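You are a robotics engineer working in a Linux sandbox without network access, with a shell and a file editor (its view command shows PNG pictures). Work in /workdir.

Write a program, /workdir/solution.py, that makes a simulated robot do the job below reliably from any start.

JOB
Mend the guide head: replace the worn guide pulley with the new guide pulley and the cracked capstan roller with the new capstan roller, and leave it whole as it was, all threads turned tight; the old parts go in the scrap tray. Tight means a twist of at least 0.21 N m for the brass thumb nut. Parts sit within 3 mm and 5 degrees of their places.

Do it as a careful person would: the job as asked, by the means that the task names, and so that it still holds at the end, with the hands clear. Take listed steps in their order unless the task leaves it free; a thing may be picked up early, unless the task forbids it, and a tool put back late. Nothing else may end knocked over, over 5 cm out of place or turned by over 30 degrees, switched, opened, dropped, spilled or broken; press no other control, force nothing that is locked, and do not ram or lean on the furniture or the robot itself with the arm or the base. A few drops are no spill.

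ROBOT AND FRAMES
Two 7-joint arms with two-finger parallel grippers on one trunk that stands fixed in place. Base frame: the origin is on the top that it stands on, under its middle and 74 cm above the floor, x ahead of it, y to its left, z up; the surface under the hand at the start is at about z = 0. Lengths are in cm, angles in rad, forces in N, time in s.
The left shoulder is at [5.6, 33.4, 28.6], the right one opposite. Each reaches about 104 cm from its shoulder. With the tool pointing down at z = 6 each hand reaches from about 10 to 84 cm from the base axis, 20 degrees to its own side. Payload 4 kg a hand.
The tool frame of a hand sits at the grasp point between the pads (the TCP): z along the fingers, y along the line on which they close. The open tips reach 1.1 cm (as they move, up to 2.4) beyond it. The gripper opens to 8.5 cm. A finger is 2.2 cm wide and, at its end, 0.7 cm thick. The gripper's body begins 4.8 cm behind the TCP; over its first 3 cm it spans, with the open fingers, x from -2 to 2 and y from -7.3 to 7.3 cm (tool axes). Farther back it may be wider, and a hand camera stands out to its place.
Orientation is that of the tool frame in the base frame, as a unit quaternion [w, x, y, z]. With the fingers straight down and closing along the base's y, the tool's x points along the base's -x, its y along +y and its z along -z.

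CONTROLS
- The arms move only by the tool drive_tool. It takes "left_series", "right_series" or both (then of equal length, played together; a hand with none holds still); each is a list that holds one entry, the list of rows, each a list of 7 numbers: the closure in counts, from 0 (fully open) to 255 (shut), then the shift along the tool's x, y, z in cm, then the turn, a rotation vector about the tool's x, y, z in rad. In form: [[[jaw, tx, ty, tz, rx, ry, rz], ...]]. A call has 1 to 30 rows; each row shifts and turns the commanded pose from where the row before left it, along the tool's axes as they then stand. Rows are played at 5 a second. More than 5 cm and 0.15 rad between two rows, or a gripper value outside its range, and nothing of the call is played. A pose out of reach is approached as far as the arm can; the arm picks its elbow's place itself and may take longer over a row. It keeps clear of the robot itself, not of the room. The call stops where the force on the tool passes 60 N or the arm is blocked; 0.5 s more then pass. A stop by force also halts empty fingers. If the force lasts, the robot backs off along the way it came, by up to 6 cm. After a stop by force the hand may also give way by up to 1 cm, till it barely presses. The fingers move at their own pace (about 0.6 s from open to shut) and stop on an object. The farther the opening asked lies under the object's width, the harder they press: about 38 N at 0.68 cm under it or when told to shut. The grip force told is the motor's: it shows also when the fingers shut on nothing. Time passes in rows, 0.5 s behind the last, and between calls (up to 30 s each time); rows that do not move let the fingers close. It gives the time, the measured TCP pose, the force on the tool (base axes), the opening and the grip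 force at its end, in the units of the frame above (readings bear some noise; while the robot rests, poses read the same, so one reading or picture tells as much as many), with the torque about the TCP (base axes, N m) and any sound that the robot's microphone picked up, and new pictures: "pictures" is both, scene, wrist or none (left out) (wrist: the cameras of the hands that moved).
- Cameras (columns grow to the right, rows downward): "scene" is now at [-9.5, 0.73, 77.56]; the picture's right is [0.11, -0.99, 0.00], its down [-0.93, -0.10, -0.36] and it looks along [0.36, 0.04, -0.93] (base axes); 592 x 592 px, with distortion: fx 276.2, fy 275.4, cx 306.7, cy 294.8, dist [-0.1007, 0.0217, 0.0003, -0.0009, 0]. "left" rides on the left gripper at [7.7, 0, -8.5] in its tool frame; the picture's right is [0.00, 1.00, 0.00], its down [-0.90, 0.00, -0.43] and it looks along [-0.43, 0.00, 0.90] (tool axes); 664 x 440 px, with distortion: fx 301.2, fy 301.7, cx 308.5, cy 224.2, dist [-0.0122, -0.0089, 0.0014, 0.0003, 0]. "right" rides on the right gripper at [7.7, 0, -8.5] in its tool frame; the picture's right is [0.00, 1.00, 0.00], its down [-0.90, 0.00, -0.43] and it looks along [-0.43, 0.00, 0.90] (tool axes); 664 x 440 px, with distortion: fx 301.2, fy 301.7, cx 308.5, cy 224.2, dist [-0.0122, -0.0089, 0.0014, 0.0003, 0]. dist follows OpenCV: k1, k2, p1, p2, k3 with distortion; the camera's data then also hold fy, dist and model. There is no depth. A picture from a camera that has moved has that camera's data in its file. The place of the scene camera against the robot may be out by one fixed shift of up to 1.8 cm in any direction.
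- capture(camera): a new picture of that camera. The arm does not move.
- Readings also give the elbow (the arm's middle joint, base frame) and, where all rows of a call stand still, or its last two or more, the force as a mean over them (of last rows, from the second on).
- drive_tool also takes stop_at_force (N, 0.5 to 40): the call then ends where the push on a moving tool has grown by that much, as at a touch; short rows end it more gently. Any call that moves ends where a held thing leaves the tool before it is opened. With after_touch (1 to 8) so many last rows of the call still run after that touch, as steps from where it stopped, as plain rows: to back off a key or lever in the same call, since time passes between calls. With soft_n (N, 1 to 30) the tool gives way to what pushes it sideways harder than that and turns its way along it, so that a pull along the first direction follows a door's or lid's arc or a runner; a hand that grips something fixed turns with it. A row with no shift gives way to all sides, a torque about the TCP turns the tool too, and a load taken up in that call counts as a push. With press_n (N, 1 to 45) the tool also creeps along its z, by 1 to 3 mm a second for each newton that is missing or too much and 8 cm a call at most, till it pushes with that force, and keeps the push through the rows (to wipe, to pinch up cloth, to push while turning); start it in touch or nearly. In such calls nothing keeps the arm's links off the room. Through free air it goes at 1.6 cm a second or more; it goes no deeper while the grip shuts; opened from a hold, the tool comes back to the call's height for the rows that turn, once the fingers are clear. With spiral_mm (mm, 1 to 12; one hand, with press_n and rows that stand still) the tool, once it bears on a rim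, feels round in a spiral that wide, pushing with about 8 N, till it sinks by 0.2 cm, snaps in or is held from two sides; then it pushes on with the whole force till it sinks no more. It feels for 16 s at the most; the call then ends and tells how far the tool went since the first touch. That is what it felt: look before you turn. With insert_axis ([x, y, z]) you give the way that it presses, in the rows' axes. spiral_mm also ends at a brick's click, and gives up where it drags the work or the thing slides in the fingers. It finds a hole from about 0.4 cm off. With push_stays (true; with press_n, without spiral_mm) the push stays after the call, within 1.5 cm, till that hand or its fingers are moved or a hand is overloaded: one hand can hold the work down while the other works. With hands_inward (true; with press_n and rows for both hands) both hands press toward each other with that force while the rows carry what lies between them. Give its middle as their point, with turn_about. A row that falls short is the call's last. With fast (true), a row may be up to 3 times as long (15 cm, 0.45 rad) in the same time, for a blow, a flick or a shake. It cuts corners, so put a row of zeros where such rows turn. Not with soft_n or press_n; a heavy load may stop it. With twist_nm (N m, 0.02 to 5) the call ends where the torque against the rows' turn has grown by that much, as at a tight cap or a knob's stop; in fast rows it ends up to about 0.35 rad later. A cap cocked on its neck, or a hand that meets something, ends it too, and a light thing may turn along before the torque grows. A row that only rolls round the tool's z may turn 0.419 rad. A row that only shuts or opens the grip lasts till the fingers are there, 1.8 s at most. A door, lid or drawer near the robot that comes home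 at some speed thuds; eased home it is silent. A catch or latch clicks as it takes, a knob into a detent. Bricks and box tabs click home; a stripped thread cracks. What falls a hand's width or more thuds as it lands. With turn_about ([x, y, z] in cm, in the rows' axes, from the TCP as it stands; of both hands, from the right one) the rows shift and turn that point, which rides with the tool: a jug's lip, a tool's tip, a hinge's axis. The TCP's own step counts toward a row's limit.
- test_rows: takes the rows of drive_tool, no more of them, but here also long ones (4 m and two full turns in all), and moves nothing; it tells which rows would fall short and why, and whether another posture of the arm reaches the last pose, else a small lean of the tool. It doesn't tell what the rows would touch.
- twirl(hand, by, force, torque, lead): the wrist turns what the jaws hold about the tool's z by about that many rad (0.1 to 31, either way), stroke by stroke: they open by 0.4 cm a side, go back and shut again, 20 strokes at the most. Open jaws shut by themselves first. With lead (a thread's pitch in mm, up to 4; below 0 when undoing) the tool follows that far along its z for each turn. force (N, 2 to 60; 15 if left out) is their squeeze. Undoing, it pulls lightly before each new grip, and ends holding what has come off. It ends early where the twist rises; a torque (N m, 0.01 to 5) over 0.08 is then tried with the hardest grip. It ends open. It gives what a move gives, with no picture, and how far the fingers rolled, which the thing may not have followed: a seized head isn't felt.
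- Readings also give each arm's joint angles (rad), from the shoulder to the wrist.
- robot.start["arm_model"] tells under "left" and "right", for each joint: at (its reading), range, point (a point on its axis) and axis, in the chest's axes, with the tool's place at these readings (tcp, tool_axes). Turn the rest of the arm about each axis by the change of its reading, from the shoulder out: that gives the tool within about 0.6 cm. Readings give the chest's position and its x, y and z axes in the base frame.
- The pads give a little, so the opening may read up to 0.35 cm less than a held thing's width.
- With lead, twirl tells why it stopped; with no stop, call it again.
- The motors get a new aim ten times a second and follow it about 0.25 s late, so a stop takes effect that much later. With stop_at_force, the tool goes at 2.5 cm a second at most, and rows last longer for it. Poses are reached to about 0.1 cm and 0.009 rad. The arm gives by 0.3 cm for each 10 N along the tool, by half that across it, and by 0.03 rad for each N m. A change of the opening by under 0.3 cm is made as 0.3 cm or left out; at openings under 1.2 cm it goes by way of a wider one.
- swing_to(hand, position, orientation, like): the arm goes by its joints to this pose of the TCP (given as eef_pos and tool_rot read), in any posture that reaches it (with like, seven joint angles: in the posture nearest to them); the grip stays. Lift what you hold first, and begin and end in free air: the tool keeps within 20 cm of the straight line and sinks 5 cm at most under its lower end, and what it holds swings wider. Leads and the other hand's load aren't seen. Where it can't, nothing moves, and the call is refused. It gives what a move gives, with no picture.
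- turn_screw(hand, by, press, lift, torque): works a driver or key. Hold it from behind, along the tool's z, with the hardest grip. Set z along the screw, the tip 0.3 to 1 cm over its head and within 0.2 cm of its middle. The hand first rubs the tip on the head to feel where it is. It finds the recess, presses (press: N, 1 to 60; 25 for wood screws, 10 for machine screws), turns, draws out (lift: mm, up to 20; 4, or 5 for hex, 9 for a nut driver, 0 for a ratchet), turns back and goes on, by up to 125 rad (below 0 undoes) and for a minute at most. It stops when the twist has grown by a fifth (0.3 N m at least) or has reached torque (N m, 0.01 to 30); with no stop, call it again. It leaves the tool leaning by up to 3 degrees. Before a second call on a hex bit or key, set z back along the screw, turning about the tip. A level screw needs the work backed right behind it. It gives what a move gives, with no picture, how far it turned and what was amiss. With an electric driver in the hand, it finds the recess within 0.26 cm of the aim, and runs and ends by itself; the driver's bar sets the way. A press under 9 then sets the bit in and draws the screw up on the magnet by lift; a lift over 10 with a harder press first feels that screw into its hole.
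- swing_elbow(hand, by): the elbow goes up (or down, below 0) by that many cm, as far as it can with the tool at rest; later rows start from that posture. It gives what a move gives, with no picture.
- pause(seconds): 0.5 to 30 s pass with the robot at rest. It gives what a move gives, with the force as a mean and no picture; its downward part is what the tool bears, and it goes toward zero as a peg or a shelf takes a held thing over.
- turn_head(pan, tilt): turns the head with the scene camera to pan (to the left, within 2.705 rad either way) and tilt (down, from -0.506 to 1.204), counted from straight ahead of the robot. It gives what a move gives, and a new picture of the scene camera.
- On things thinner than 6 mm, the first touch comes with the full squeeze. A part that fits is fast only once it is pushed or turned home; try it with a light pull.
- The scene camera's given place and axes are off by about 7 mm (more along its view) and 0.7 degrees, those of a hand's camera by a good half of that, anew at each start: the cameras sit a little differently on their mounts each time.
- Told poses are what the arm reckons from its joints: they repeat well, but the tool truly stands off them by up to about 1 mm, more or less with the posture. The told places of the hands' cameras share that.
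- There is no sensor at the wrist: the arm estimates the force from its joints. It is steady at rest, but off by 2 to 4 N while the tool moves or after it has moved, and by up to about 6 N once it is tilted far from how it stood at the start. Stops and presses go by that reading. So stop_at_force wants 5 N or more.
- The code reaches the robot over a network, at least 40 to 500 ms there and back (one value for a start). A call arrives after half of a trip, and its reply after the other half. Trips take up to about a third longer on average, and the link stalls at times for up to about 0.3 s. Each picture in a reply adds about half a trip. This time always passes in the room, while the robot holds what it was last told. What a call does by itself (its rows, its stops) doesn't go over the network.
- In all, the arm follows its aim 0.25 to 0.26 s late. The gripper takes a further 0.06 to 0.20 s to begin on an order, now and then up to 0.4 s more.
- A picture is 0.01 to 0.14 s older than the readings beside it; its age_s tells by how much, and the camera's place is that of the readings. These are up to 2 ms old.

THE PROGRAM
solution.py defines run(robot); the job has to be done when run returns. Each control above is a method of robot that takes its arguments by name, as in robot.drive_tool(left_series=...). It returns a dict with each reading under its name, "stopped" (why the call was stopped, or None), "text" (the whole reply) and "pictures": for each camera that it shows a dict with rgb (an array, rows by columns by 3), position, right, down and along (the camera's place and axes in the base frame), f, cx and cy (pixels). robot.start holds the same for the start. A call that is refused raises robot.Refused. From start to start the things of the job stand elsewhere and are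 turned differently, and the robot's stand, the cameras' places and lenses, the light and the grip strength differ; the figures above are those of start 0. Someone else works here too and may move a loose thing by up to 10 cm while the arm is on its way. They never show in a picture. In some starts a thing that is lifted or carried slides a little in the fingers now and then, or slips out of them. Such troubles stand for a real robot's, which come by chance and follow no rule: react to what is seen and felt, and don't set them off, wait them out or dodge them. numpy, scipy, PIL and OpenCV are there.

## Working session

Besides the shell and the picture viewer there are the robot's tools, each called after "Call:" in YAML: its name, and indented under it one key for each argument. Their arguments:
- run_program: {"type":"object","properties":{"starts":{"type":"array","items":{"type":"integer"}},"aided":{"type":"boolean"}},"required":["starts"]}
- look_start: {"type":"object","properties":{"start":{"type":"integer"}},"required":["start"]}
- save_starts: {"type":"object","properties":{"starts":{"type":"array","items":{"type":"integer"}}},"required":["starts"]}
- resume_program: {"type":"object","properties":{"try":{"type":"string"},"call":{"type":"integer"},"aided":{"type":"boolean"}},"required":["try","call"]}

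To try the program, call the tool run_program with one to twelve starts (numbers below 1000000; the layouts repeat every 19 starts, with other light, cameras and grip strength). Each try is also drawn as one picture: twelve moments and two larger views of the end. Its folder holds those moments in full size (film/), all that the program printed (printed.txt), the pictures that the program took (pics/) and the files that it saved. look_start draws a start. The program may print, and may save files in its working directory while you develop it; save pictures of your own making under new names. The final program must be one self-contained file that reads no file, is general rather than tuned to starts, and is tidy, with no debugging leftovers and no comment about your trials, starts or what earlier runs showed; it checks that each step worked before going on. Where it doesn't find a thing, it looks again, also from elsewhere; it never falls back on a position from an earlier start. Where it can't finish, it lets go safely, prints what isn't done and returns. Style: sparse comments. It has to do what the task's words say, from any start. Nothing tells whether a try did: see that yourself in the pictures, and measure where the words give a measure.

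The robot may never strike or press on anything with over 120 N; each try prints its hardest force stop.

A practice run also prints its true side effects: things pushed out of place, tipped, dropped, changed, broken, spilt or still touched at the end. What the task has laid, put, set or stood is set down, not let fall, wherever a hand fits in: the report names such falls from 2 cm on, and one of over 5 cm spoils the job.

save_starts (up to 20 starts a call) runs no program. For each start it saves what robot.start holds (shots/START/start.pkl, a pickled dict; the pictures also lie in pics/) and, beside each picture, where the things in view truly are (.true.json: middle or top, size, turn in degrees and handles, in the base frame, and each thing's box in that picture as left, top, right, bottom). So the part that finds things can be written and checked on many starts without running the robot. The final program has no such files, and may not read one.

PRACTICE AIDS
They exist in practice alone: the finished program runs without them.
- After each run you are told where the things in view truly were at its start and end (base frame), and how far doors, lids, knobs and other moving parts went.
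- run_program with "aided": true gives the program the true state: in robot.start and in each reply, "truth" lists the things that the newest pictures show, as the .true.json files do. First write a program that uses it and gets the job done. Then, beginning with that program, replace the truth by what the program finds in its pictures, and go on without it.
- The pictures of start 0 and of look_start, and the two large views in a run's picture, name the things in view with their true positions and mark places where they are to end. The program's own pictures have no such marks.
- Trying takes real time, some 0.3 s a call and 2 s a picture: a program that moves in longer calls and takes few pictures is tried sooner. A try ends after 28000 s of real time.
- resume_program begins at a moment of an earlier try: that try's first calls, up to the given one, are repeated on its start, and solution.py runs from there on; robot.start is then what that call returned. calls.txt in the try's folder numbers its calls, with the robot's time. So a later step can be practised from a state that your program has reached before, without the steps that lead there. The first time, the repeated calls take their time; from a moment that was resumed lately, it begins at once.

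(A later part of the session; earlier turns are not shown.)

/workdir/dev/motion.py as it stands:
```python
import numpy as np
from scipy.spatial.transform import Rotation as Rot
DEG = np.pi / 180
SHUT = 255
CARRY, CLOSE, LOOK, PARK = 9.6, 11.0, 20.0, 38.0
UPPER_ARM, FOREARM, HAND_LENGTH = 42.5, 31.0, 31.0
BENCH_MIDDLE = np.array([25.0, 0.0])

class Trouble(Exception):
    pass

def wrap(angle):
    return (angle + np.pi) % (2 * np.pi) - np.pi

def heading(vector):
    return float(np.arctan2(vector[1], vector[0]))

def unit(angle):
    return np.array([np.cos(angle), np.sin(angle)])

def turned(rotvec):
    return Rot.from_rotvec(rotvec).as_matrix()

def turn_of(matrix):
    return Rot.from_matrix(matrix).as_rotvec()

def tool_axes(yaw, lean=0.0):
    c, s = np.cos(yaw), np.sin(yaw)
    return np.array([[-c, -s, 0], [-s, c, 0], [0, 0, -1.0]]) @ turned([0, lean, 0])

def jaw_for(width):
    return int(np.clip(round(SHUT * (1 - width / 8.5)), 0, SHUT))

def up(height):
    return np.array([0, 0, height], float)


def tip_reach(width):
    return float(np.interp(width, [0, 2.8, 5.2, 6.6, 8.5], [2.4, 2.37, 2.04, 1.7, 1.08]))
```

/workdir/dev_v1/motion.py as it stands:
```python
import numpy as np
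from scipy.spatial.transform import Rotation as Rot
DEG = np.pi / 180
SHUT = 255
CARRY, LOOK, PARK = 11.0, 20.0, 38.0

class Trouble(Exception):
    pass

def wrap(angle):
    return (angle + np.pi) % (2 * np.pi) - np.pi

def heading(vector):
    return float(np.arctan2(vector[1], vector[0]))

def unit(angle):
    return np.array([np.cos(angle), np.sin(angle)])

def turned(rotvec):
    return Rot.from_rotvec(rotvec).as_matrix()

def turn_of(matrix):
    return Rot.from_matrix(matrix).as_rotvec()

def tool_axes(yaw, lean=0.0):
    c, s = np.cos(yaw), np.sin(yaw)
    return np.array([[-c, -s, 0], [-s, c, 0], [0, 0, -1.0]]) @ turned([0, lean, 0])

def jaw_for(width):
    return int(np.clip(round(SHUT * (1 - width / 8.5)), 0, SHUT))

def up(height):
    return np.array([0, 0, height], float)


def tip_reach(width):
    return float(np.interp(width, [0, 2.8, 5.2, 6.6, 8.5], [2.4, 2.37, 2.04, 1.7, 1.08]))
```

```bash
cd /workdir; cat dev/hand.py
```

```text
import contextlib
from vision import *


class Hand:
    """One arm. `aim` is the pose it was last sent to, `pos` and `rot` are what it reads."""

    def __init__(self, robot, side, room_for):
        self.robot, self.side, self.room_for = robot, side, room_for
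        model = robot.start['arm_model'][side]
        self.shoulder = np.add(model['point'][0][:2], robot.start['chest position'][:2])
        self.sense = -np.sign(np.dot(model['axis'][6], model['tool_axes'][2]))
        self.swivel = np.sign(model['axis'][0][2])
        self.shoulder_height = robot.start['chest position'][2]
        self.stuck = False
        self.fix = np.zeros(6)
        self.held = self.hold = self.span = None
        self.note(robot.start)
        self.jaw = jaw_for(self.width)
        self.trim(1.0)

    def note(self, reply):
        self.reply = reply
        self.pos = np.array(reply[self.side + '_eef_pos'], float)
        self.rot = Rot.from_quat(np.roll(reply[self.side + '_tool_rot'], -1)).as_matrix()
        self.width = reply[self.side + '_width']
        self.force = np.array(reply[self.side + '_force'])
        self.moment = np.array(reply[self.side + '_moment'])
        self.joints = reply[self.side + '_joint angles']
        self.wrist = self.joints[6]

    def trim(self, share=0.6):
        """Counts a share of the arm's lag as part of its aim, so that the next move takes it out."""
        if share == 1.0:
            self.aim, self.aim_rot = self.pos.copy(), self.rot.copy()
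        else:
            self.aim = self.aim + share * (self.pos - self.aim)
            self.aim_rot = turned(share * turn_of(self.rot @ self.aim_rot.T)) @ self.aim_rot

    def attitude(self):
        yaw = heading(self.aim_rot[:2, 1]) - np.pi / 2
        fingers = tool_axes(yaw).T @ self.aim_rot[:, 2]
        return yaw, float(np.arctan2(fingers[0], fingers[2]))

    def radius(self, point):
        return np.linalg.norm(np.asarray(point)[..., :2] - self.shoulder, axis=-1)

    def wrist_for(self, point, yaw):
        return wrap(np.pi + self.sense * (yaw - heading(point[:2] - self.shoulder)))

    def yaw_for(self, point, wrist):
        return heading(point[:2] - self.shoulder) + self.sense * (wrist - np.pi)

    def rows(self, poses):
        rows, pos, rot = [], self.aim, self.aim_rot
        for next_pos, next_rot in poses:
            rows.append([self.jaw, *(rot.T @ (next_pos - pos)), *turn_of(rot.T @ next_rot)])
            pos, rot = next_pos, next_rot
        return rows

    def still(self, count=1):
        return [[self.jaw, 0, 0, 0, 0, 0, 0]] * count

    def series(self, rows):
        return {self.side + '_series': [[[float(value) for value in row] for row in rows]]}

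    def drive(self, rows, **options):
        """Plays rows; gives the reason if they were stopped."""
        for first in range(0, len(rows), 30):
            batch = rows[first:first + 30]
            self.note(self.robot.drive_tool(**self.series(batch), **options))
            if self.reply['stopped'] or 'press_n' in options:
                self.trim(1.0)
            else:
                for row in batch:
                    self.aim = self.aim + self.aim_rot @ row[1:4]
                    self.aim_rot = self.aim_rot @ turned(row[4:])
            if self.held and self.width < self.span - 0.6:
                raise Trouble('it slipped out of the fingers')
            if self.reply['stopped']:
                return self.reply['stopped']
        return None

    def line(self, target, rot=None, step=3.0, start=None):
        pos, first = start or (self.aim, self.aim_rot)
        turn = np.zeros(3) if rot is None else turn_of(rot @ first.T)
        count = int(np.ceil(max(np.linalg.norm(target - pos) / step, np.linalg.norm(turn) / 0.14, 1)))
        return [(pos + (target - pos) * k, turned(turn * k) @ first) for k in np.arange(1, count + 1) / count]

    def route(self, target, yaw, lean=0.0, height=CARRY):
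        """Up, across at a safe height without passing close to the shoulder or the wrist's stop, and down."""
        height = max(self.aim[2], target[2], height)
        first, last = np.append(self.aim[:2], height), np.append(target[:2], height)
        marks = self.line(first) if height > self.aim[2] + 0.3 else []
        start_yaw, start_lean = self.attitude()
        rough = heading(last[:2] - self.shoulder) - heading(first[:2] - self.shoulder) \
            + self.sense * (self.wrist_for(last, yaw) - self.wrist)
        swing = rough + wrap(yaw - start_yaw - rough)
        nearest = min(self.radius(first), self.radius(last), 30)
        count = int(np.ceil(max(np.linalg.norm(last - first) / 3.3, np.hypot(swing, lean - start_lean) / 0.13, 1)))
        for k in np.arange(1, count + 1) / count:
            point = first + k * (last - first)
            point[:2] = self.shoulder + (point[:2] - self.shoulder) * max(1, nearest / self.radius(point))
            marks.append((point, tool_axes(start_yaw + k * swing, start_lean + k * (lean - start_lean))))
        marks += self.line(target, start=marks[-1]) if height > target[2] + 0.01 else []
        poses = [(self.aim, self.aim_rot)]
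        for pos, rot in marks:
            poses += self.line(self.at_ease(pos, rot) if pos[2] > CLOSE + 1 else pos, rot, 4.0, poses[-1])
        return poses[1:]

    def at_ease(self, pos, rot):
        """A point, moved so far that the arm is not stretched and the upper arm not upright, where it would spin."""
        wrist = pos - HAND_LENGTH * rot[:, 2]
        height, radius = wrist[2] - self.shoulder_height, self.radius(wrist)
        least = np.sqrt(max((FOREARM + 7) ** 2 - (height - UPPER_ARM) ** 2, 0))
        most = np.sqrt((UPPER_ARM + FOREARM - 2) ** 2 - height ** 2)
        return pos + (np.clip(radius, least, most) - radius) * np.append(unit(heading(wrist[:2] - self.shoulder)), 0)

    def reaches(self, poses):
        stride = int(np.ceil(len(poses) / 30))
        rows = self.rows(poses[::-1][::stride][::-1])
        return 'short' not in self.robot.test_rows(**self.series(rows))['text']

    def follow(self, poses):
        stopped = self.drive(self.rows(poses))
        if stopped:
            raise Trouble(f'the arm was stopped: {stopped}')
        if np.linalg.norm(self.pos - self.aim) > 0.7 or np.linalg.norm(turn_of(self.rot.T @ self.aim_rot)) > 3 * DEG:
            self.trim(1.0)
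            self.stuck = True
            raise Trouble('the arm fell short')

    def travel(self, target, yaw, lean=0.0, height=CARRY):
        """Follows a route; an empty hand passes high over large things on the way."""
        if self.stuck:
            self.work_free()
        elif not self.held and self.is_twisted():
            self.untwist()
        self.trim()
        poses = self.route(target, yaw, lean, height)
        rooms = [self.room_for(*pose) for pose in poses]
        if not self.held and min(rooms) < min(0, rooms[0], rooms[-1]) - 0.5:
            poses = self.route(target, yaw, lean, PARK)
        self.follow(poses)

    def approach(self, target):
        """Goes straight towards a point, as far as the arm can."""
        self.drive(self.rows(self.line(target)))
        self.trim(1.0)

    def work_free(self):
        self.stuck = False
        self.approach(np.append(self.aim[:2], max(self.aim[2], CARRY)))
        way = BENCH_MIDDLE - self.aim[:2]
        if self.aim[2] > CARRY - 1:
            self.approach(self.aim + np.append(way * 10 / max(10, np.linalg.norm(way)), 0))
        if not self.held:
            self.untwist()

    def is_twisted(self):
        """Leaning far can leave the elbow or the wrist turned over."""
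        astray = wrap(self.wrist - self.wrist_for(self.pos, self.attitude()[0]))
        return abs(self.joints[2]) > 2.2 or self.joints[5] < 0.1 or abs(astray) > 1.4

    def untwist(self):
        """Swings the empty arm, high up, back into its usual posture."""
        self.approach(self.at_ease(np.append(self.aim[:2], PARK), self.aim_rot))
        azimuth = np.clip(heading(self.pos[:2] - self.shoulder), -45 * DEG, 45 * DEG)
        for radius, wrist in itertools.product((45, 55, 40), (np.clip(self.wrist, -2, 2), 0.0)):
            spot = np.append(self.shoulder + radius * unit(azimuth), PARK)
            turn = np.roll(Rot.from_matrix(tool_axes(self.yaw_for(spot, wrist))).as_quat(), 1)
            with contextlib.suppress(self.robot.Refused):
                self.note(self.robot.swing_to(hand=self.side, position=spot.tolist(), orientation=turn.tolist(),
                                              like=[float(self.swivel * azimuth), 0.3, 0, 1.3, 0, 1.5, float(wrist)]))
                break
        self.trim(1.0)

    def shift(self, target, rot=None):
        self.trim()
        self.follow(self.line(target, rot))

    def feel(self, target, step=0.17, force=6):
        """Creeps to a point; tells whether something stopped the hand on the way."""
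        return bool(self.drive(self.rows(self.line(target, step=step)), stop_at_force=force))

    def rise(self, height=CARRY):
        if self.aim[2] < height - 0.3:
            self.follow(self.line(np.append(self.aim[:2], height), step=2.0))

    def roll(self, angle, lift=0.0, per_row=0.4):
        """Rows that roll the upright hand, anticlockwise as seen from above."""
        count = int(np.ceil(abs(angle) / per_row))
        return [[self.jaw, 0, 0, -lift / count, 0, 0, -angle / count] for _ in range(count)]

    def orbit(self, angle, pivot, lift):
        """Poses that screw the hand about an upright axis, anticlockwise as seen from above."""
        turns = [(k, turned(up(angle * k))) for k in np.linspace(0, 1, 35)[1:]]
        return [(pivot + turn @ (self.aim - pivot) + up(lift * k), turn @ self.aim_rot) for k, turn in turns]

    def set_jaws(self, jaw):
        self.jaw = jaw
        self.drive(self.still())

    def look(self):
        return View(self.robot.capture(camera=self.side)['pictures'][self.side], self.fix)

    def park(self):
        spot = np.append(self.shoulder + 42 * unit(np.sign(self.shoulder[1]) * 50 * DEG), PARK)
        self.travel(spot, self.yaw_for(spot, np.clip(self.wrist, -1.5, 1.5)))
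```

```bash
cd /workdir; cat dev/vision.py
```

```text
import itertools
from collections import namedtuple

import cv2
import numpy as np
from scipy import ndimage
from scipy.optimize import least_squares
from motion import *

# Sizes in cm. A part's own frame has its origin in the middle of its foot.
SCREWS = np.array([[a * 10.5, b * 3.4, 0.88] for a in (-1, 1) for b in (-1, 1)])
SCREW_RINGS = (0.17, 0.41, 0.62), (0.2, 1, 0)
HUB_RINGS = (0.45, 0.62, 0.92, 1.1), (None, 1, 0, 1)
PIN_PITCH, STUD_PITCH = 5.8, 10.0


def grid(centre, reach, height, cell):
    steps = np.arange(-round(reach / cell), round(reach / cell) + 1) * cell
    return np.stack(np.broadcast_arrays(centre[0] + steps[:, None], centre[1] + steps, float(height)), -1)


class View:
    """A picture with its camera; `fix` corrects the camera's told place and axes."""

    def __init__(self, picture, fix):
        rgb = np.asarray(picture['rgb'], np.float32)[..., :3]
        pixels = rgb[::6, ::6].reshape(-1, 3)
        pale = pixels[np.ptp(pixels, axis=1) < 0.3 * pixels.max(1)]
        ranked = pale[np.argsort(pale.sum(1))]
        self.rgb = rgb / np.median(ranked[len(ranked) // 3:], axis=0)
        u, _, vt = np.linalg.svd(np.array([picture['right'], picture['down'], picture['along']], float).T)
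        self.told = np.array(picture['position'], float), u @ vt
        self.focal = np.array([picture['f'], picture.get('fy', picture['f'])])
        self.middle = np.array([picture['cx'], picture['cy']])
        self.lens = np.array(picture.get('dist', np.zeros(5)), float)
        self.adjust(fix)

    def adjust(self, fix):
        self.eye = self.told[0] + self.told[1] @ fix[:3]
        self.axes = self.told[1] @ turned(fix[3:])
        return self

    def project(self, points):
        local = (np.asarray(points, float) - self.eye) @ self.axes
        depth = np.maximum(local[..., 2], 1e-3)
        x, y = local[..., 0] / depth, local[..., 1] / depth
        r = x * x + y * y
        k1, k2, p1, p2, k3 = self.lens
        gain = 1 + r * (k1 + r * (k2 + r * k3))
        pixels = np.stack([x * gain + 2 * p1 * x * y + p2 * (r + 2 * x * x),
                           y * gain + p1 * (r + 2 * y * y) + 2 * p2 * x * y], -1) * self.focal + self.middle
        pixels[r > 3] = -1e3
        return pixels

    def sees(self, points, margin=3):
        pixels = self.project(points)
        return np.all((pixels > margin) & (pixels < np.array(self.rgb.shape[1::-1]) - 1 - margin), -1)

    def sample(self, pixels):
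        pixels = pixels.astype(np.float32)
        colours = cv2.remap(self.rgb, pixels[..., 0], pixels[..., 1], cv2.INTER_CUBIC, borderMode=cv2.BORDER_REPLICATE)
        return np.maximum(colours, 0)

    def colours(self, points):
        return self.sample(self.project(points)[None])[0]

    def plan(self, centre, reach, height, cell):
        """The picture laid onto a level plane, and the points of its cells."""
        points = grid(centre, reach, height, cell)
        return self.sample(self.project(points)), points


def grey(rgb):
    return rgb.mean(-1)


def warmth(rgb):
    return (rgb[..., 0] - rgb[..., 2]) / (rgb[..., 0] + rgb[..., 2] + 0.15)


def brassiness(rgb):
    return warmth(rgb) + np.clip(rgb[..., 0] - 1.1, 0, 0.4)


def blueness(rgb):
    return -warmth(rgb)


def redness(rgb):
    return (rgb[..., 0] - rgb[..., 1]) / (rgb[..., 0] + rgb[..., 1] + 0.15)


def likeness(image, radii, levels, cell):
    """Correlation of every spot of a plan with a pattern of rings; a first level of None is left open."""
    steps = np.arange(-int(radii[-1] / cell), int(radii[-1] / cell) + 1) * cell
    r = np.hypot(steps[:, None], steps)
    mask = (r <= radii[-1]) & ((r >= radii[0]) | (levels[0] is not None))
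    levels = [levels[1] if levels[0] is None else levels[0], *levels[1:]]
    pattern = sum((outer - inner) * np.clip((r - radius) / (1.5 * cell) + 0.5, 0, 1)
                  for radius, inner, outer in zip(radii, levels, levels[1:]))
    pattern = (pattern - pattern[mask].mean()) / pattern[mask].std()
    weights = mask / mask.sum()
    image = image.astype(float)
    mean, square, product = (cv2.filter2D(a, -1, b) for a, b in
                             ((image, weights), (image * image, weights), (image, weights * pattern)))
    return product / np.sqrt(np.maximum(square - mean * mean, 0) + 0.03 ** 2)


def peaks(view, score, points, least, most=12):
    """Local maxima of a score, best first, placed between the cells."""
    cell = points[1, 0, 0] - points[0, 0, 0]
    tops = (score == ndimage.maximum_filter(score, max(3, int(1.5 / cell)))) & (score > least)
    tops[[0, -1]] = tops[:, [0, -1]] = False
    found = []
    for i, j in sorted(np.argwhere(tops), key=lambda at: -score[tuple(at)]):
        point = points[i, j].copy()
        for axis, (a, b, c) in enumerate((score[i - 1:i + 2, j], score[i, j - 1:j + 2])):
            point[axis] += cell * 0.5 * (a - c) / min(a - 2 * b + c, -1e-6)
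        if view.sees(point, 8):
            found.append((point, float(score[i, j])))
    return found[:most]


def patches(mask, points, lengths, widths):
    """Oblong patches of a mask within the given sizes, as (centre, heading, length) of the long side."""
    labels, count = ndimage.label(ndimage.binary_opening(mask))
    found = []
    for label in range(1, count + 1):
        centre, size, angle = cv2.minAreaRect(points[labels == label][:, :2].astype(np.float32))
        if lengths[0] < max(size) < lengths[1] and widths[0] < min(size) < widths[1]:
            found.append((np.array(centre), (angle + 90 * (size[1] > size[0])) * DEG, max(size)))
    return found


def blue_strips(view, centre, reach, height, lengths):
    """Patches that may be the bar; glare can leave it only faintly blue."""
    image, points = view.plan(centre, reach, height, 0.2)
    tone = blueness(image) * view.sees(points, 0)
    found = []
    for level in (0.1, 0.2, 0.35):
        found += [patch for patch in patches(tone > level, points, lengths, (0.8, 4.8))
                  if all(np.linalg.norm(patch[0] - other[0]) > 0.5 for other in found)]
    return found


def placed(pose, local):
    """Points of a level thing whose pose is (x, y, heading)."""
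    return np.asarray(local, float) @ turned([0, 0, pose[2]]).T + [pose[0], pose[1], 0]


def find_screws(view, pose, reach):
    found = []
    for index, guess in enumerate(placed(pose, SCREWS)):
        image, points = view.plan(guess, reach + 0.6, guess[2], 0.04)
        for point, _ in peaks(view, likeness(grey(image), *SCREW_RINGS, 0.04), points, 0.8, 1):
            if np.linalg.norm(point - guess) < reach:
                found.append((view, index, view.project(point)))
    return found


def ring(radius, height, count=40, along=0.0):
    normals = np.array([[*unit(a), 0] for a in np.arange(count) * 2 * np.pi / count])
    return radius * normals + [along, 0, height], normals


def rim(half, corner):
    sides = []
    for axis in (0, 1):
        across = half[1 - axis] - corner
        for sign in (-1, 1):
            normal = sign * np.eye(3)[axis]
            sides += [(half[axis] * normal + t * np.eye(3)[1 - axis], normal)
                      for t in np.linspace(-across, across, max(5, int(across * 4)))]
    return tuple(np.array(a) for a in zip(*sides))


# An outline has a row for each point: its place, its tangent, its outward direction, and whether
# the shape's tone rises (1), falls (-1) or just changes (0) that way.
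def edge(points, normals, sense, face=0):
    return np.column_stack([points, np.cross(up(1), normals), normals + up(face), np.full(len(points), sense)])


def prism(eye, points, normals, foot, top, sense):
    facing = np.sum(normals * (eye - points), 1) > 0
    return np.vstack([edge(points + up(height), normals, sense, face)[facing != (face * (eye[2] - height) > 0)]
                      for height, face in ((foot, -1), (top, 1))])


def cylinder(eye, radius, foot, top, sense):
    rows, offset = [prism(eye, *ring(radius, 0, int(radius * 20 + 20)), foot, top, sense)], np.linalg.norm(eye[:2])
    if offset > max(abs(eye[2]), radius):
        for side in (-1, 1):
            normal = np.append(unit(heading(eye) + side * np.arccos(radius / offset)), 0)
            rows += [[*(radius * normal + up(z)), *up(1), *normal, sense] for z in np.arange(foot + 0.2, top - 0.1, 0.2)]
    return np.vstack(rows)


def open_face(eye, height):
    """The heights of those faces of a flat part that the eye sees at a fair angle."""
    return [z for z, face in ((0, -1), (height, 1)) if face * (eye[2] - z) > 0.3 * np.linalg.norm(eye)]


def hub_outline(eye):
    return np.vstack([np.empty((0, 10))] + [edge(*ring(radius, z), sense) for z in open_face(eye, 2.2)
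                                            for radius, sense in ((0.624, -1), (0.92, 1))])


def roller_outline(radius):
    return lambda eye: np.vstack([cylinder(eye, radius, 0, 2.2, 0), hub_outline(eye)[::2]])


def nut_top(eye):
    return edge(*ring(1.28, 1.5, 60), 0)


def nut_outline(eye):
    rows = [cylinder(eye, 1.35, 0.5, 1.47, -1)]
    collar = cylinder(eye, 0.8, 0, 0.5, 0)
    collar = collar[collar[:, 2] < 0.5]
    if eye[2] > 0.5:
        points = collar[:, :3]
        through = points + (eye - points) * (0.5 - points[:, 2:]) / (eye[2] - points[:, 2:])
        collar = collar[np.linalg.norm(through[:, :2], axis=1) > 1.55]
    for z in open_face(eye, 1.5):
        top = nut_top(eye)[::2]
        rows.append(top[top[:, 6:9] @ eye > 0.25 * np.linalg.norm(eye)] if z else edge(*ring(0.3, 0, 12), 0))
    return np.vstack([*rows, collar])


def bar_outline(eye):
    holes = [edge(*ring(radius, z, 24, along), 0) for z in open_face(eye, 1.0)
             for pitch, radius in ((0, 0.455), (PIN_PITCH, 0.455), (STUD_PITCH, 0.35)) for along in {pitch, -pitch}]
    return np.vstack([prism(eye, *rim((11.4, 1.2), 0.3), 0, 0.95, -1), *holes])


def tray_outline(eye):
    return prism(eye, *rim((8.0, 6.0), 1.5), 0, 3.5, -1)


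# A footprint is a box of half sides `half`, rounded by `radius`; `grip` is the TCP's height over the foot.
# `outline` holds the crisp edges of a part that lies flat, `body` all that shows from any side.
Shape = namedtuple('Shape', 'half radius height width grip outline body tone')
NUT = Shape((0, 0), 1.4, 1.5, 2.7, 2.6, nut_top, nut_outline, brassiness)
PULLEY = Shape((0, 0), 2.4, 2.2, 4.72, 2.4, hub_outline, roller_outline(2.37), grey)
CAPSTAN = Shape((0, 0), 2.6, 2.2, 5.12, 2.4, hub_outline, roller_outline(2.58), grey)
BAR = Shape((10.2, 0), 1.2, 1.0, 2.4, 2.55, bar_outline, bar_outline, blueness)
TRAY = Shape((7.0, 5.0), 1.0, 3.5, None, None, tray_outline, tray_outline, redness)


def middle_of(shape, origin, axes):
    return origin + axes[:, 2] * shape.height / 2


def hang_of(shape, axes):
    """How far a part's lowest point lies under its origin."""
    return shape.half[0] * abs(axes[2, 0]) + shape.radius * np.hypot(*axes[2, :2]) - min(0, axes[2, 2] * shape.height)


def draw_outline(view, origin, axes, outline):
    """The rows of an outline that are in the picture, their pixels, and the outward directions there."""
    rows = outline(axes.T @ (view.eye - origin))
    rows = rows[view.sees(origin + rows[:, :3] @ axes.T)]
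    pixels, ahead, outside = (view.project(origin + (rows[:, :3] + 0.02 * step) @ axes.T)
                              for step in (0, rows[:, 3:6], rows[:, 6:9]))
    across = (ahead - pixels)[:, ::-1] * [1, -1] / np.linalg.norm(ahead - pixels + 1e-9, axis=1)[:, None]
    return rows, pixels, across * np.sign(np.sum(across * (outside - pixels), 1))[:, None]


def trace_edges(view, origin, axes, outline, tone, reach):
    """For each point of an outline: the picture's normal, the edge found along it, and whether there is one."""
    rows, pixels, across = draw_outline(view, origin, axes, outline)
    if len(rows) < 12:
        return None
    sense, along = rows[:, 9:], across[:, ::-1] * [1, -1]
    offsets = np.arange(-reach - 1.5, reach + 1.6, 0.5)
    strip = pixels[:, None] + offsets[:, None] * across[:, None]
    colours = np.mean([view.sample(strip + k * along[:, None]) for k in (-1, 0, 1)], 0)
    tones = tone(colours)
    right_way = np.clip(sense * (tones[:, 4:] - tones[:, :-4]) / 0.04, 0, 1)
    slope = np.abs(colours[:, 4:] - colours[:, :-4]).mean(-1) * np.where(sense == 0, 1, right_way)
    offsets = offsets[2:-2]
    crest = (slope[:, 1:-1] >= np.maximum(slope[:, :-2], slope[:, 2:])) & (slope[:, 1:-1] > 0.04)
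    best = 1 + np.argmax(crest * (slope * np.exp(-0.5 * (offsets / reach) ** 2))[:, 1:-1], 1)
    a, b, c = (slope[np.arange(len(best)), best + k] for k in (-1, 0, 1))
    shift = offsets[best] + 0.5 * np.clip(0.5 * (a - c) / np.minimum(a - 2 * b + c, -1e-6), -1, 1)
    return view, rows[:, :3], across, pixels + shift[:, None] * across, crest.any(1)


Fit = namedtuple('Fit', 'origin axes agreement points')


def fit_outline(views, origin, axes, outline, tone, spread, frame=np.eye(3), reaches=(6, 3, 2)):
    """Moves a pose till its outline lies on the pictures' edges. `spread` is the leeway of the three
    shifts and three turns in `frame`. Tells what share of how many points agrees."""
    spread = np.array(spread, float)
    free = spread > 0

    def pose(values):
        change = np.zeros(6)
        change[free] = values * spread[free]
        return origin + frame @ change[:3], turned(frame @ change[3:]) @ axes

    def misses(values):
        where, how = pose(values)
        return np.concatenate([np.sum((view.project(where + local @ how.T) - edges) * across, 1)
                               for view, local, across, edges, _ in traces])

    values = np.zeros(free.sum())
    for reach in reaches:
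        traces = list(filter(None, (trace_edges(view, *pose(values), outline, tone, reach) for view in views)))
        if not traces:
            return Fit(origin, axes, 0.0, 0)
        strong = np.concatenate([trace[-1] for trace in traces])
        values = least_squares(lambda v: np.append(misses(v)[strong], 0.5 * v), values,
                               loss='soft_l1' if reach > 3 else 'cauchy', f_scale=0.6).x
    return Fit(*pose(values), float(np.mean(strong & (np.abs(misses(values)) < 1.0))), len(strong))


def edge_nearness(view):
    """For each of twelve directions, how near each pixel is to an edge that faces that way."""
    image = cv2.GaussianBlur(np.sqrt(view.rgb), (0, 0), 0.9)
    slopes = np.stack(np.gradient(image, axis=(1, 0)))
    channel = np.argmax(np.hypot(*slopes), -1)
    dx, dy = np.take_along_axis(slopes, channel[None, ..., None], -1)[..., 0]
    edges = cv2.Canny(np.int16(dx * 1e4), np.int16(dy * 1e4), 80, 160, L2gradient=True) > 0
    facing = np.arctan2(dy, dx)
    gaps = [cv2.distanceTransform(np.uint8(~edges | (np.abs(np.cos(facing - k * np.pi / 12)) < 0.95)), cv2.DIST_L2, 3)
            for k in range(12)]
    return np.exp(-0.5 * (np.minimum(gaps, 20) / 2.2) ** 2)


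def disc_poses(views, shape, centre, reach, floors, taken):
    """Likely poses of a round part that lies anyhow near a point but at none of the places taken, best first."""
    centre = np.append(centre[:2], 0)
    spots = grid(centre, reach, 0, 0.25).reshape(-1, 3)
    nearness, poses = [edge_nearness(view) for view in views], []
    for tilt in np.arange(0, 181 if shape is NUT else 91, 15) * DEG:
        count = max(1, round(np.sin(tilt) * 24))
        for turn in np.arange(count) * 2 * np.pi / count:
            axes = turned(up(turn)) @ turned([0, tilt, 0])
            for floor in floors:
                rest = np.append(-axes[:2, 2] * shape.height / 2, floor + hang_of(shape, axes))
                middles = middle_of(shape, spots + rest, axes)
                score = -1e3 * np.sum(np.linalg.norm(middles[:, None] - taken, axis=2) < 1.5, 1)
                for view, near in zip(views, nearness):
                    _, pixels, across = draw_outline(view, centre + rest, axes, shape.body)
                    moved = pixels[::2] + (view.project(spots + rest) - view.project(centre + rest))[:, None]
                    at = np.clip(np.round(moved), 0, np.array(near.shape[:0:-1]) - 1).astype(int)
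                    way = np.round(np.arctan2(across[::2, 1], across[::2, 0]) * 12 / np.pi).astype(int) % 12
                    score += np.sum(near[way, at[..., 1], at[..., 0]] - 0.4, 1)
                poses.append((score.max(), spots[np.argmax(score)] + rest, axes))
    return [pose[1:] for pose in sorted(poses, key=lambda pose: -pose[0])]


def bar_poses(views, centre):
    """Likely poses of the bar as it lies anyhow, from the lines of sight to its ends."""
    rays = []
    for view in views:
        for xy, turn, length in blue_strips(view, centre, 24, 1.0, (20, 28)):
            half = length / 2 * unit(turn)
            if rays and half @ (rays[0][1][1] - rays[0][1][0])[:2] < 0:
                half = -half
            ends = np.array([np.append(xy + sign * half, 1.0) for sign in (-1, 1)])
            if view.sees(ends, 5).all():
                rays.append((view.eye, ends))
                break
    if len(rays) < 2:
        return []
    ends = []
    for end in (0, 1):
        ways = [(points[end] - eye) / np.linalg.norm(points[end] - eye) for eye, points in rays]
        planes = [np.eye(3) - np.outer(way, way) for way in ways]
        ends.append(np.linalg.lstsq(sum(planes), sum(plane @ ray[0] for plane, ray in zip(planes, rays)), rcond=None)[0])
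    span = ends[1] - ends[0]
    level = turned(up(heading(span))) @ turned([0, -np.arctan2(span[2], np.hypot(*span[:2])), 0])
    rolled = [level @ turned([roll * DEG, 0, 0]) for roll in (0, 30, -30, 60, -60, 90)]
    return [(np.mean(ends, 0) - axes[:, 2] * BAR.height / 2, axes) for axes in rolled]


def bare_table(image, near, known=False):
    """The cells of a plan that show known things or the open table top, which fills most of the cells `near`."""
    smooth = np.log(cv2.GaussianBlur(image, (0, 0), 1.0) + 0.05)
    change = smooth - np.median(smooth[near], axis=0)
    slope = np.hypot(*np.gradient(grey(smooth)))
    plain = (np.ptp(change, axis=-1) < 0.07) & (grey(change) > -0.6) & (grey(change) < 0.15) & (slope < 0.05)
    labels, _ = ndimage.label(ndimage.binary_opening(plain | known, np.ones((3, 3)), iterations=2))
    return (labels > 0) & (labels == np.argmax(np.bincount(labels[near & (labels > 0)], minlength=1)))


def colour_name(colours):
    """Goes by the differences between the channels, which glare hardly changes."""
    red, green, blue = np.median(colours, axis=0)
    if red - blue < 0.12:
        return 'white' if red > 0.55 and red - blue > -0.3 else 'other'
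    if green - blue < 0.2 * (red - green) - 0.05:
        return 'other'
    if red - green > max(0.27 + 0.17 * blue, 0.8 * (green - blue)):
        return 'orange'
    return 'yellow' if red > 0.97 or green - blue > 1.15 * (red - green) else 'brown'


def seek_plate(view, guess, reach):
    """The plate's pose from the pattern of its corner screws, or None."""
    image, points = view.plan(guess, reach + 12, SCREWS[0, 2], 0.06)
    spots = np.array([point for point, _ in peaks(view, likeness(grey(image), *SCREW_RINGS, 0.06), points, 0.65, 30)])
    poses = []
    for a, b in itertools.permutations(spots, 2):
        turn = heading(b - a)
        if abs(np.linalg.norm(b - a) - 2 * SCREWS[-1, 0]) < 1.0 and np.cos(turn - guess[2]) > 0:
            for across in SCREWS[:2, 1]:
                pose = np.append((a + b)[:2] / 2 + across * unit(turn + np.pi / 2), guess[2] + wrap(turn - guess[2]))
                misses = np.linalg.norm(placed(pose, SCREWS)[:, None] - spots, axis=2).min(1)
                poses.append((np.minimum(misses, 0.7).sum(), np.sum(misses < 0.5), pose))
    _, count, pose = min(poses, key=lambda entry: entry[0], default=(0, 0, None))
    return pose if count >= 3 else None


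def fit_plate(sightings, pose, fix, calibrate=False):
    """The plate's pose, and if asked the camera's correction too, from sightings of its screws."""
    def misses(values):
        screws = placed(values[:3], SCREWS)
        return np.concatenate([view.adjust(values[3:] if calibrate else fix).project(screws[index]) - pixel
                               for view, index, pixel in sightings])

    start = np.append(pose, fix) if calibrate else pose
    leeway = np.array([3, 3, 0.1, 0.5, 0.5, 0.5, 0.008, 0.008, 0.008])[:len(start)]
    values = start
    for loss in ('soft_l1', 'cauchy'):
        values = least_squares(lambda v: np.append(misses(v), 0.3 * (v - start) / leeway), values,
                               loss=loss, f_scale=0.5, x_scale=leeway).x
    return values[:3], values[3:] if calibrate else fix, float(np.percentile(np.abs(misses(values)), 75))


def sight(view, shape, centre, reach, floor):
    """Rough poses of things of this shape that lie flat on a floor, as (origin, axes, colour)."""
    top = floor + shape.height
    if shape is BAR:
        return [(np.append(xy, floor), turned(up(turn)), 'blue')
                for xy, turn, _ in blue_strips(view, centre, reach + 12, top, (20, 26))]
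    if shape is NUT:
        image, points = view.plan(centre, reach + 2, top - 0.3, 0.1)
        score = likeness(np.minimum(brassiness(image), 0.4), (1.4, 2.0), (1, 0), 0.1)
    else:
        image, points = view.plan(centre, reach + 1, top, 0.07)
        score = likeness(grey(image), *HUB_RINGS, 0.07)
    body = ring(0.6 if shape is NUT else 1.7, 0)[0]
    return [(np.append(point[:2], floor), np.eye(3), colour_name(view.colours(point + body)))
            for point, _ in peaks(view, score, points, 0.55)]
```

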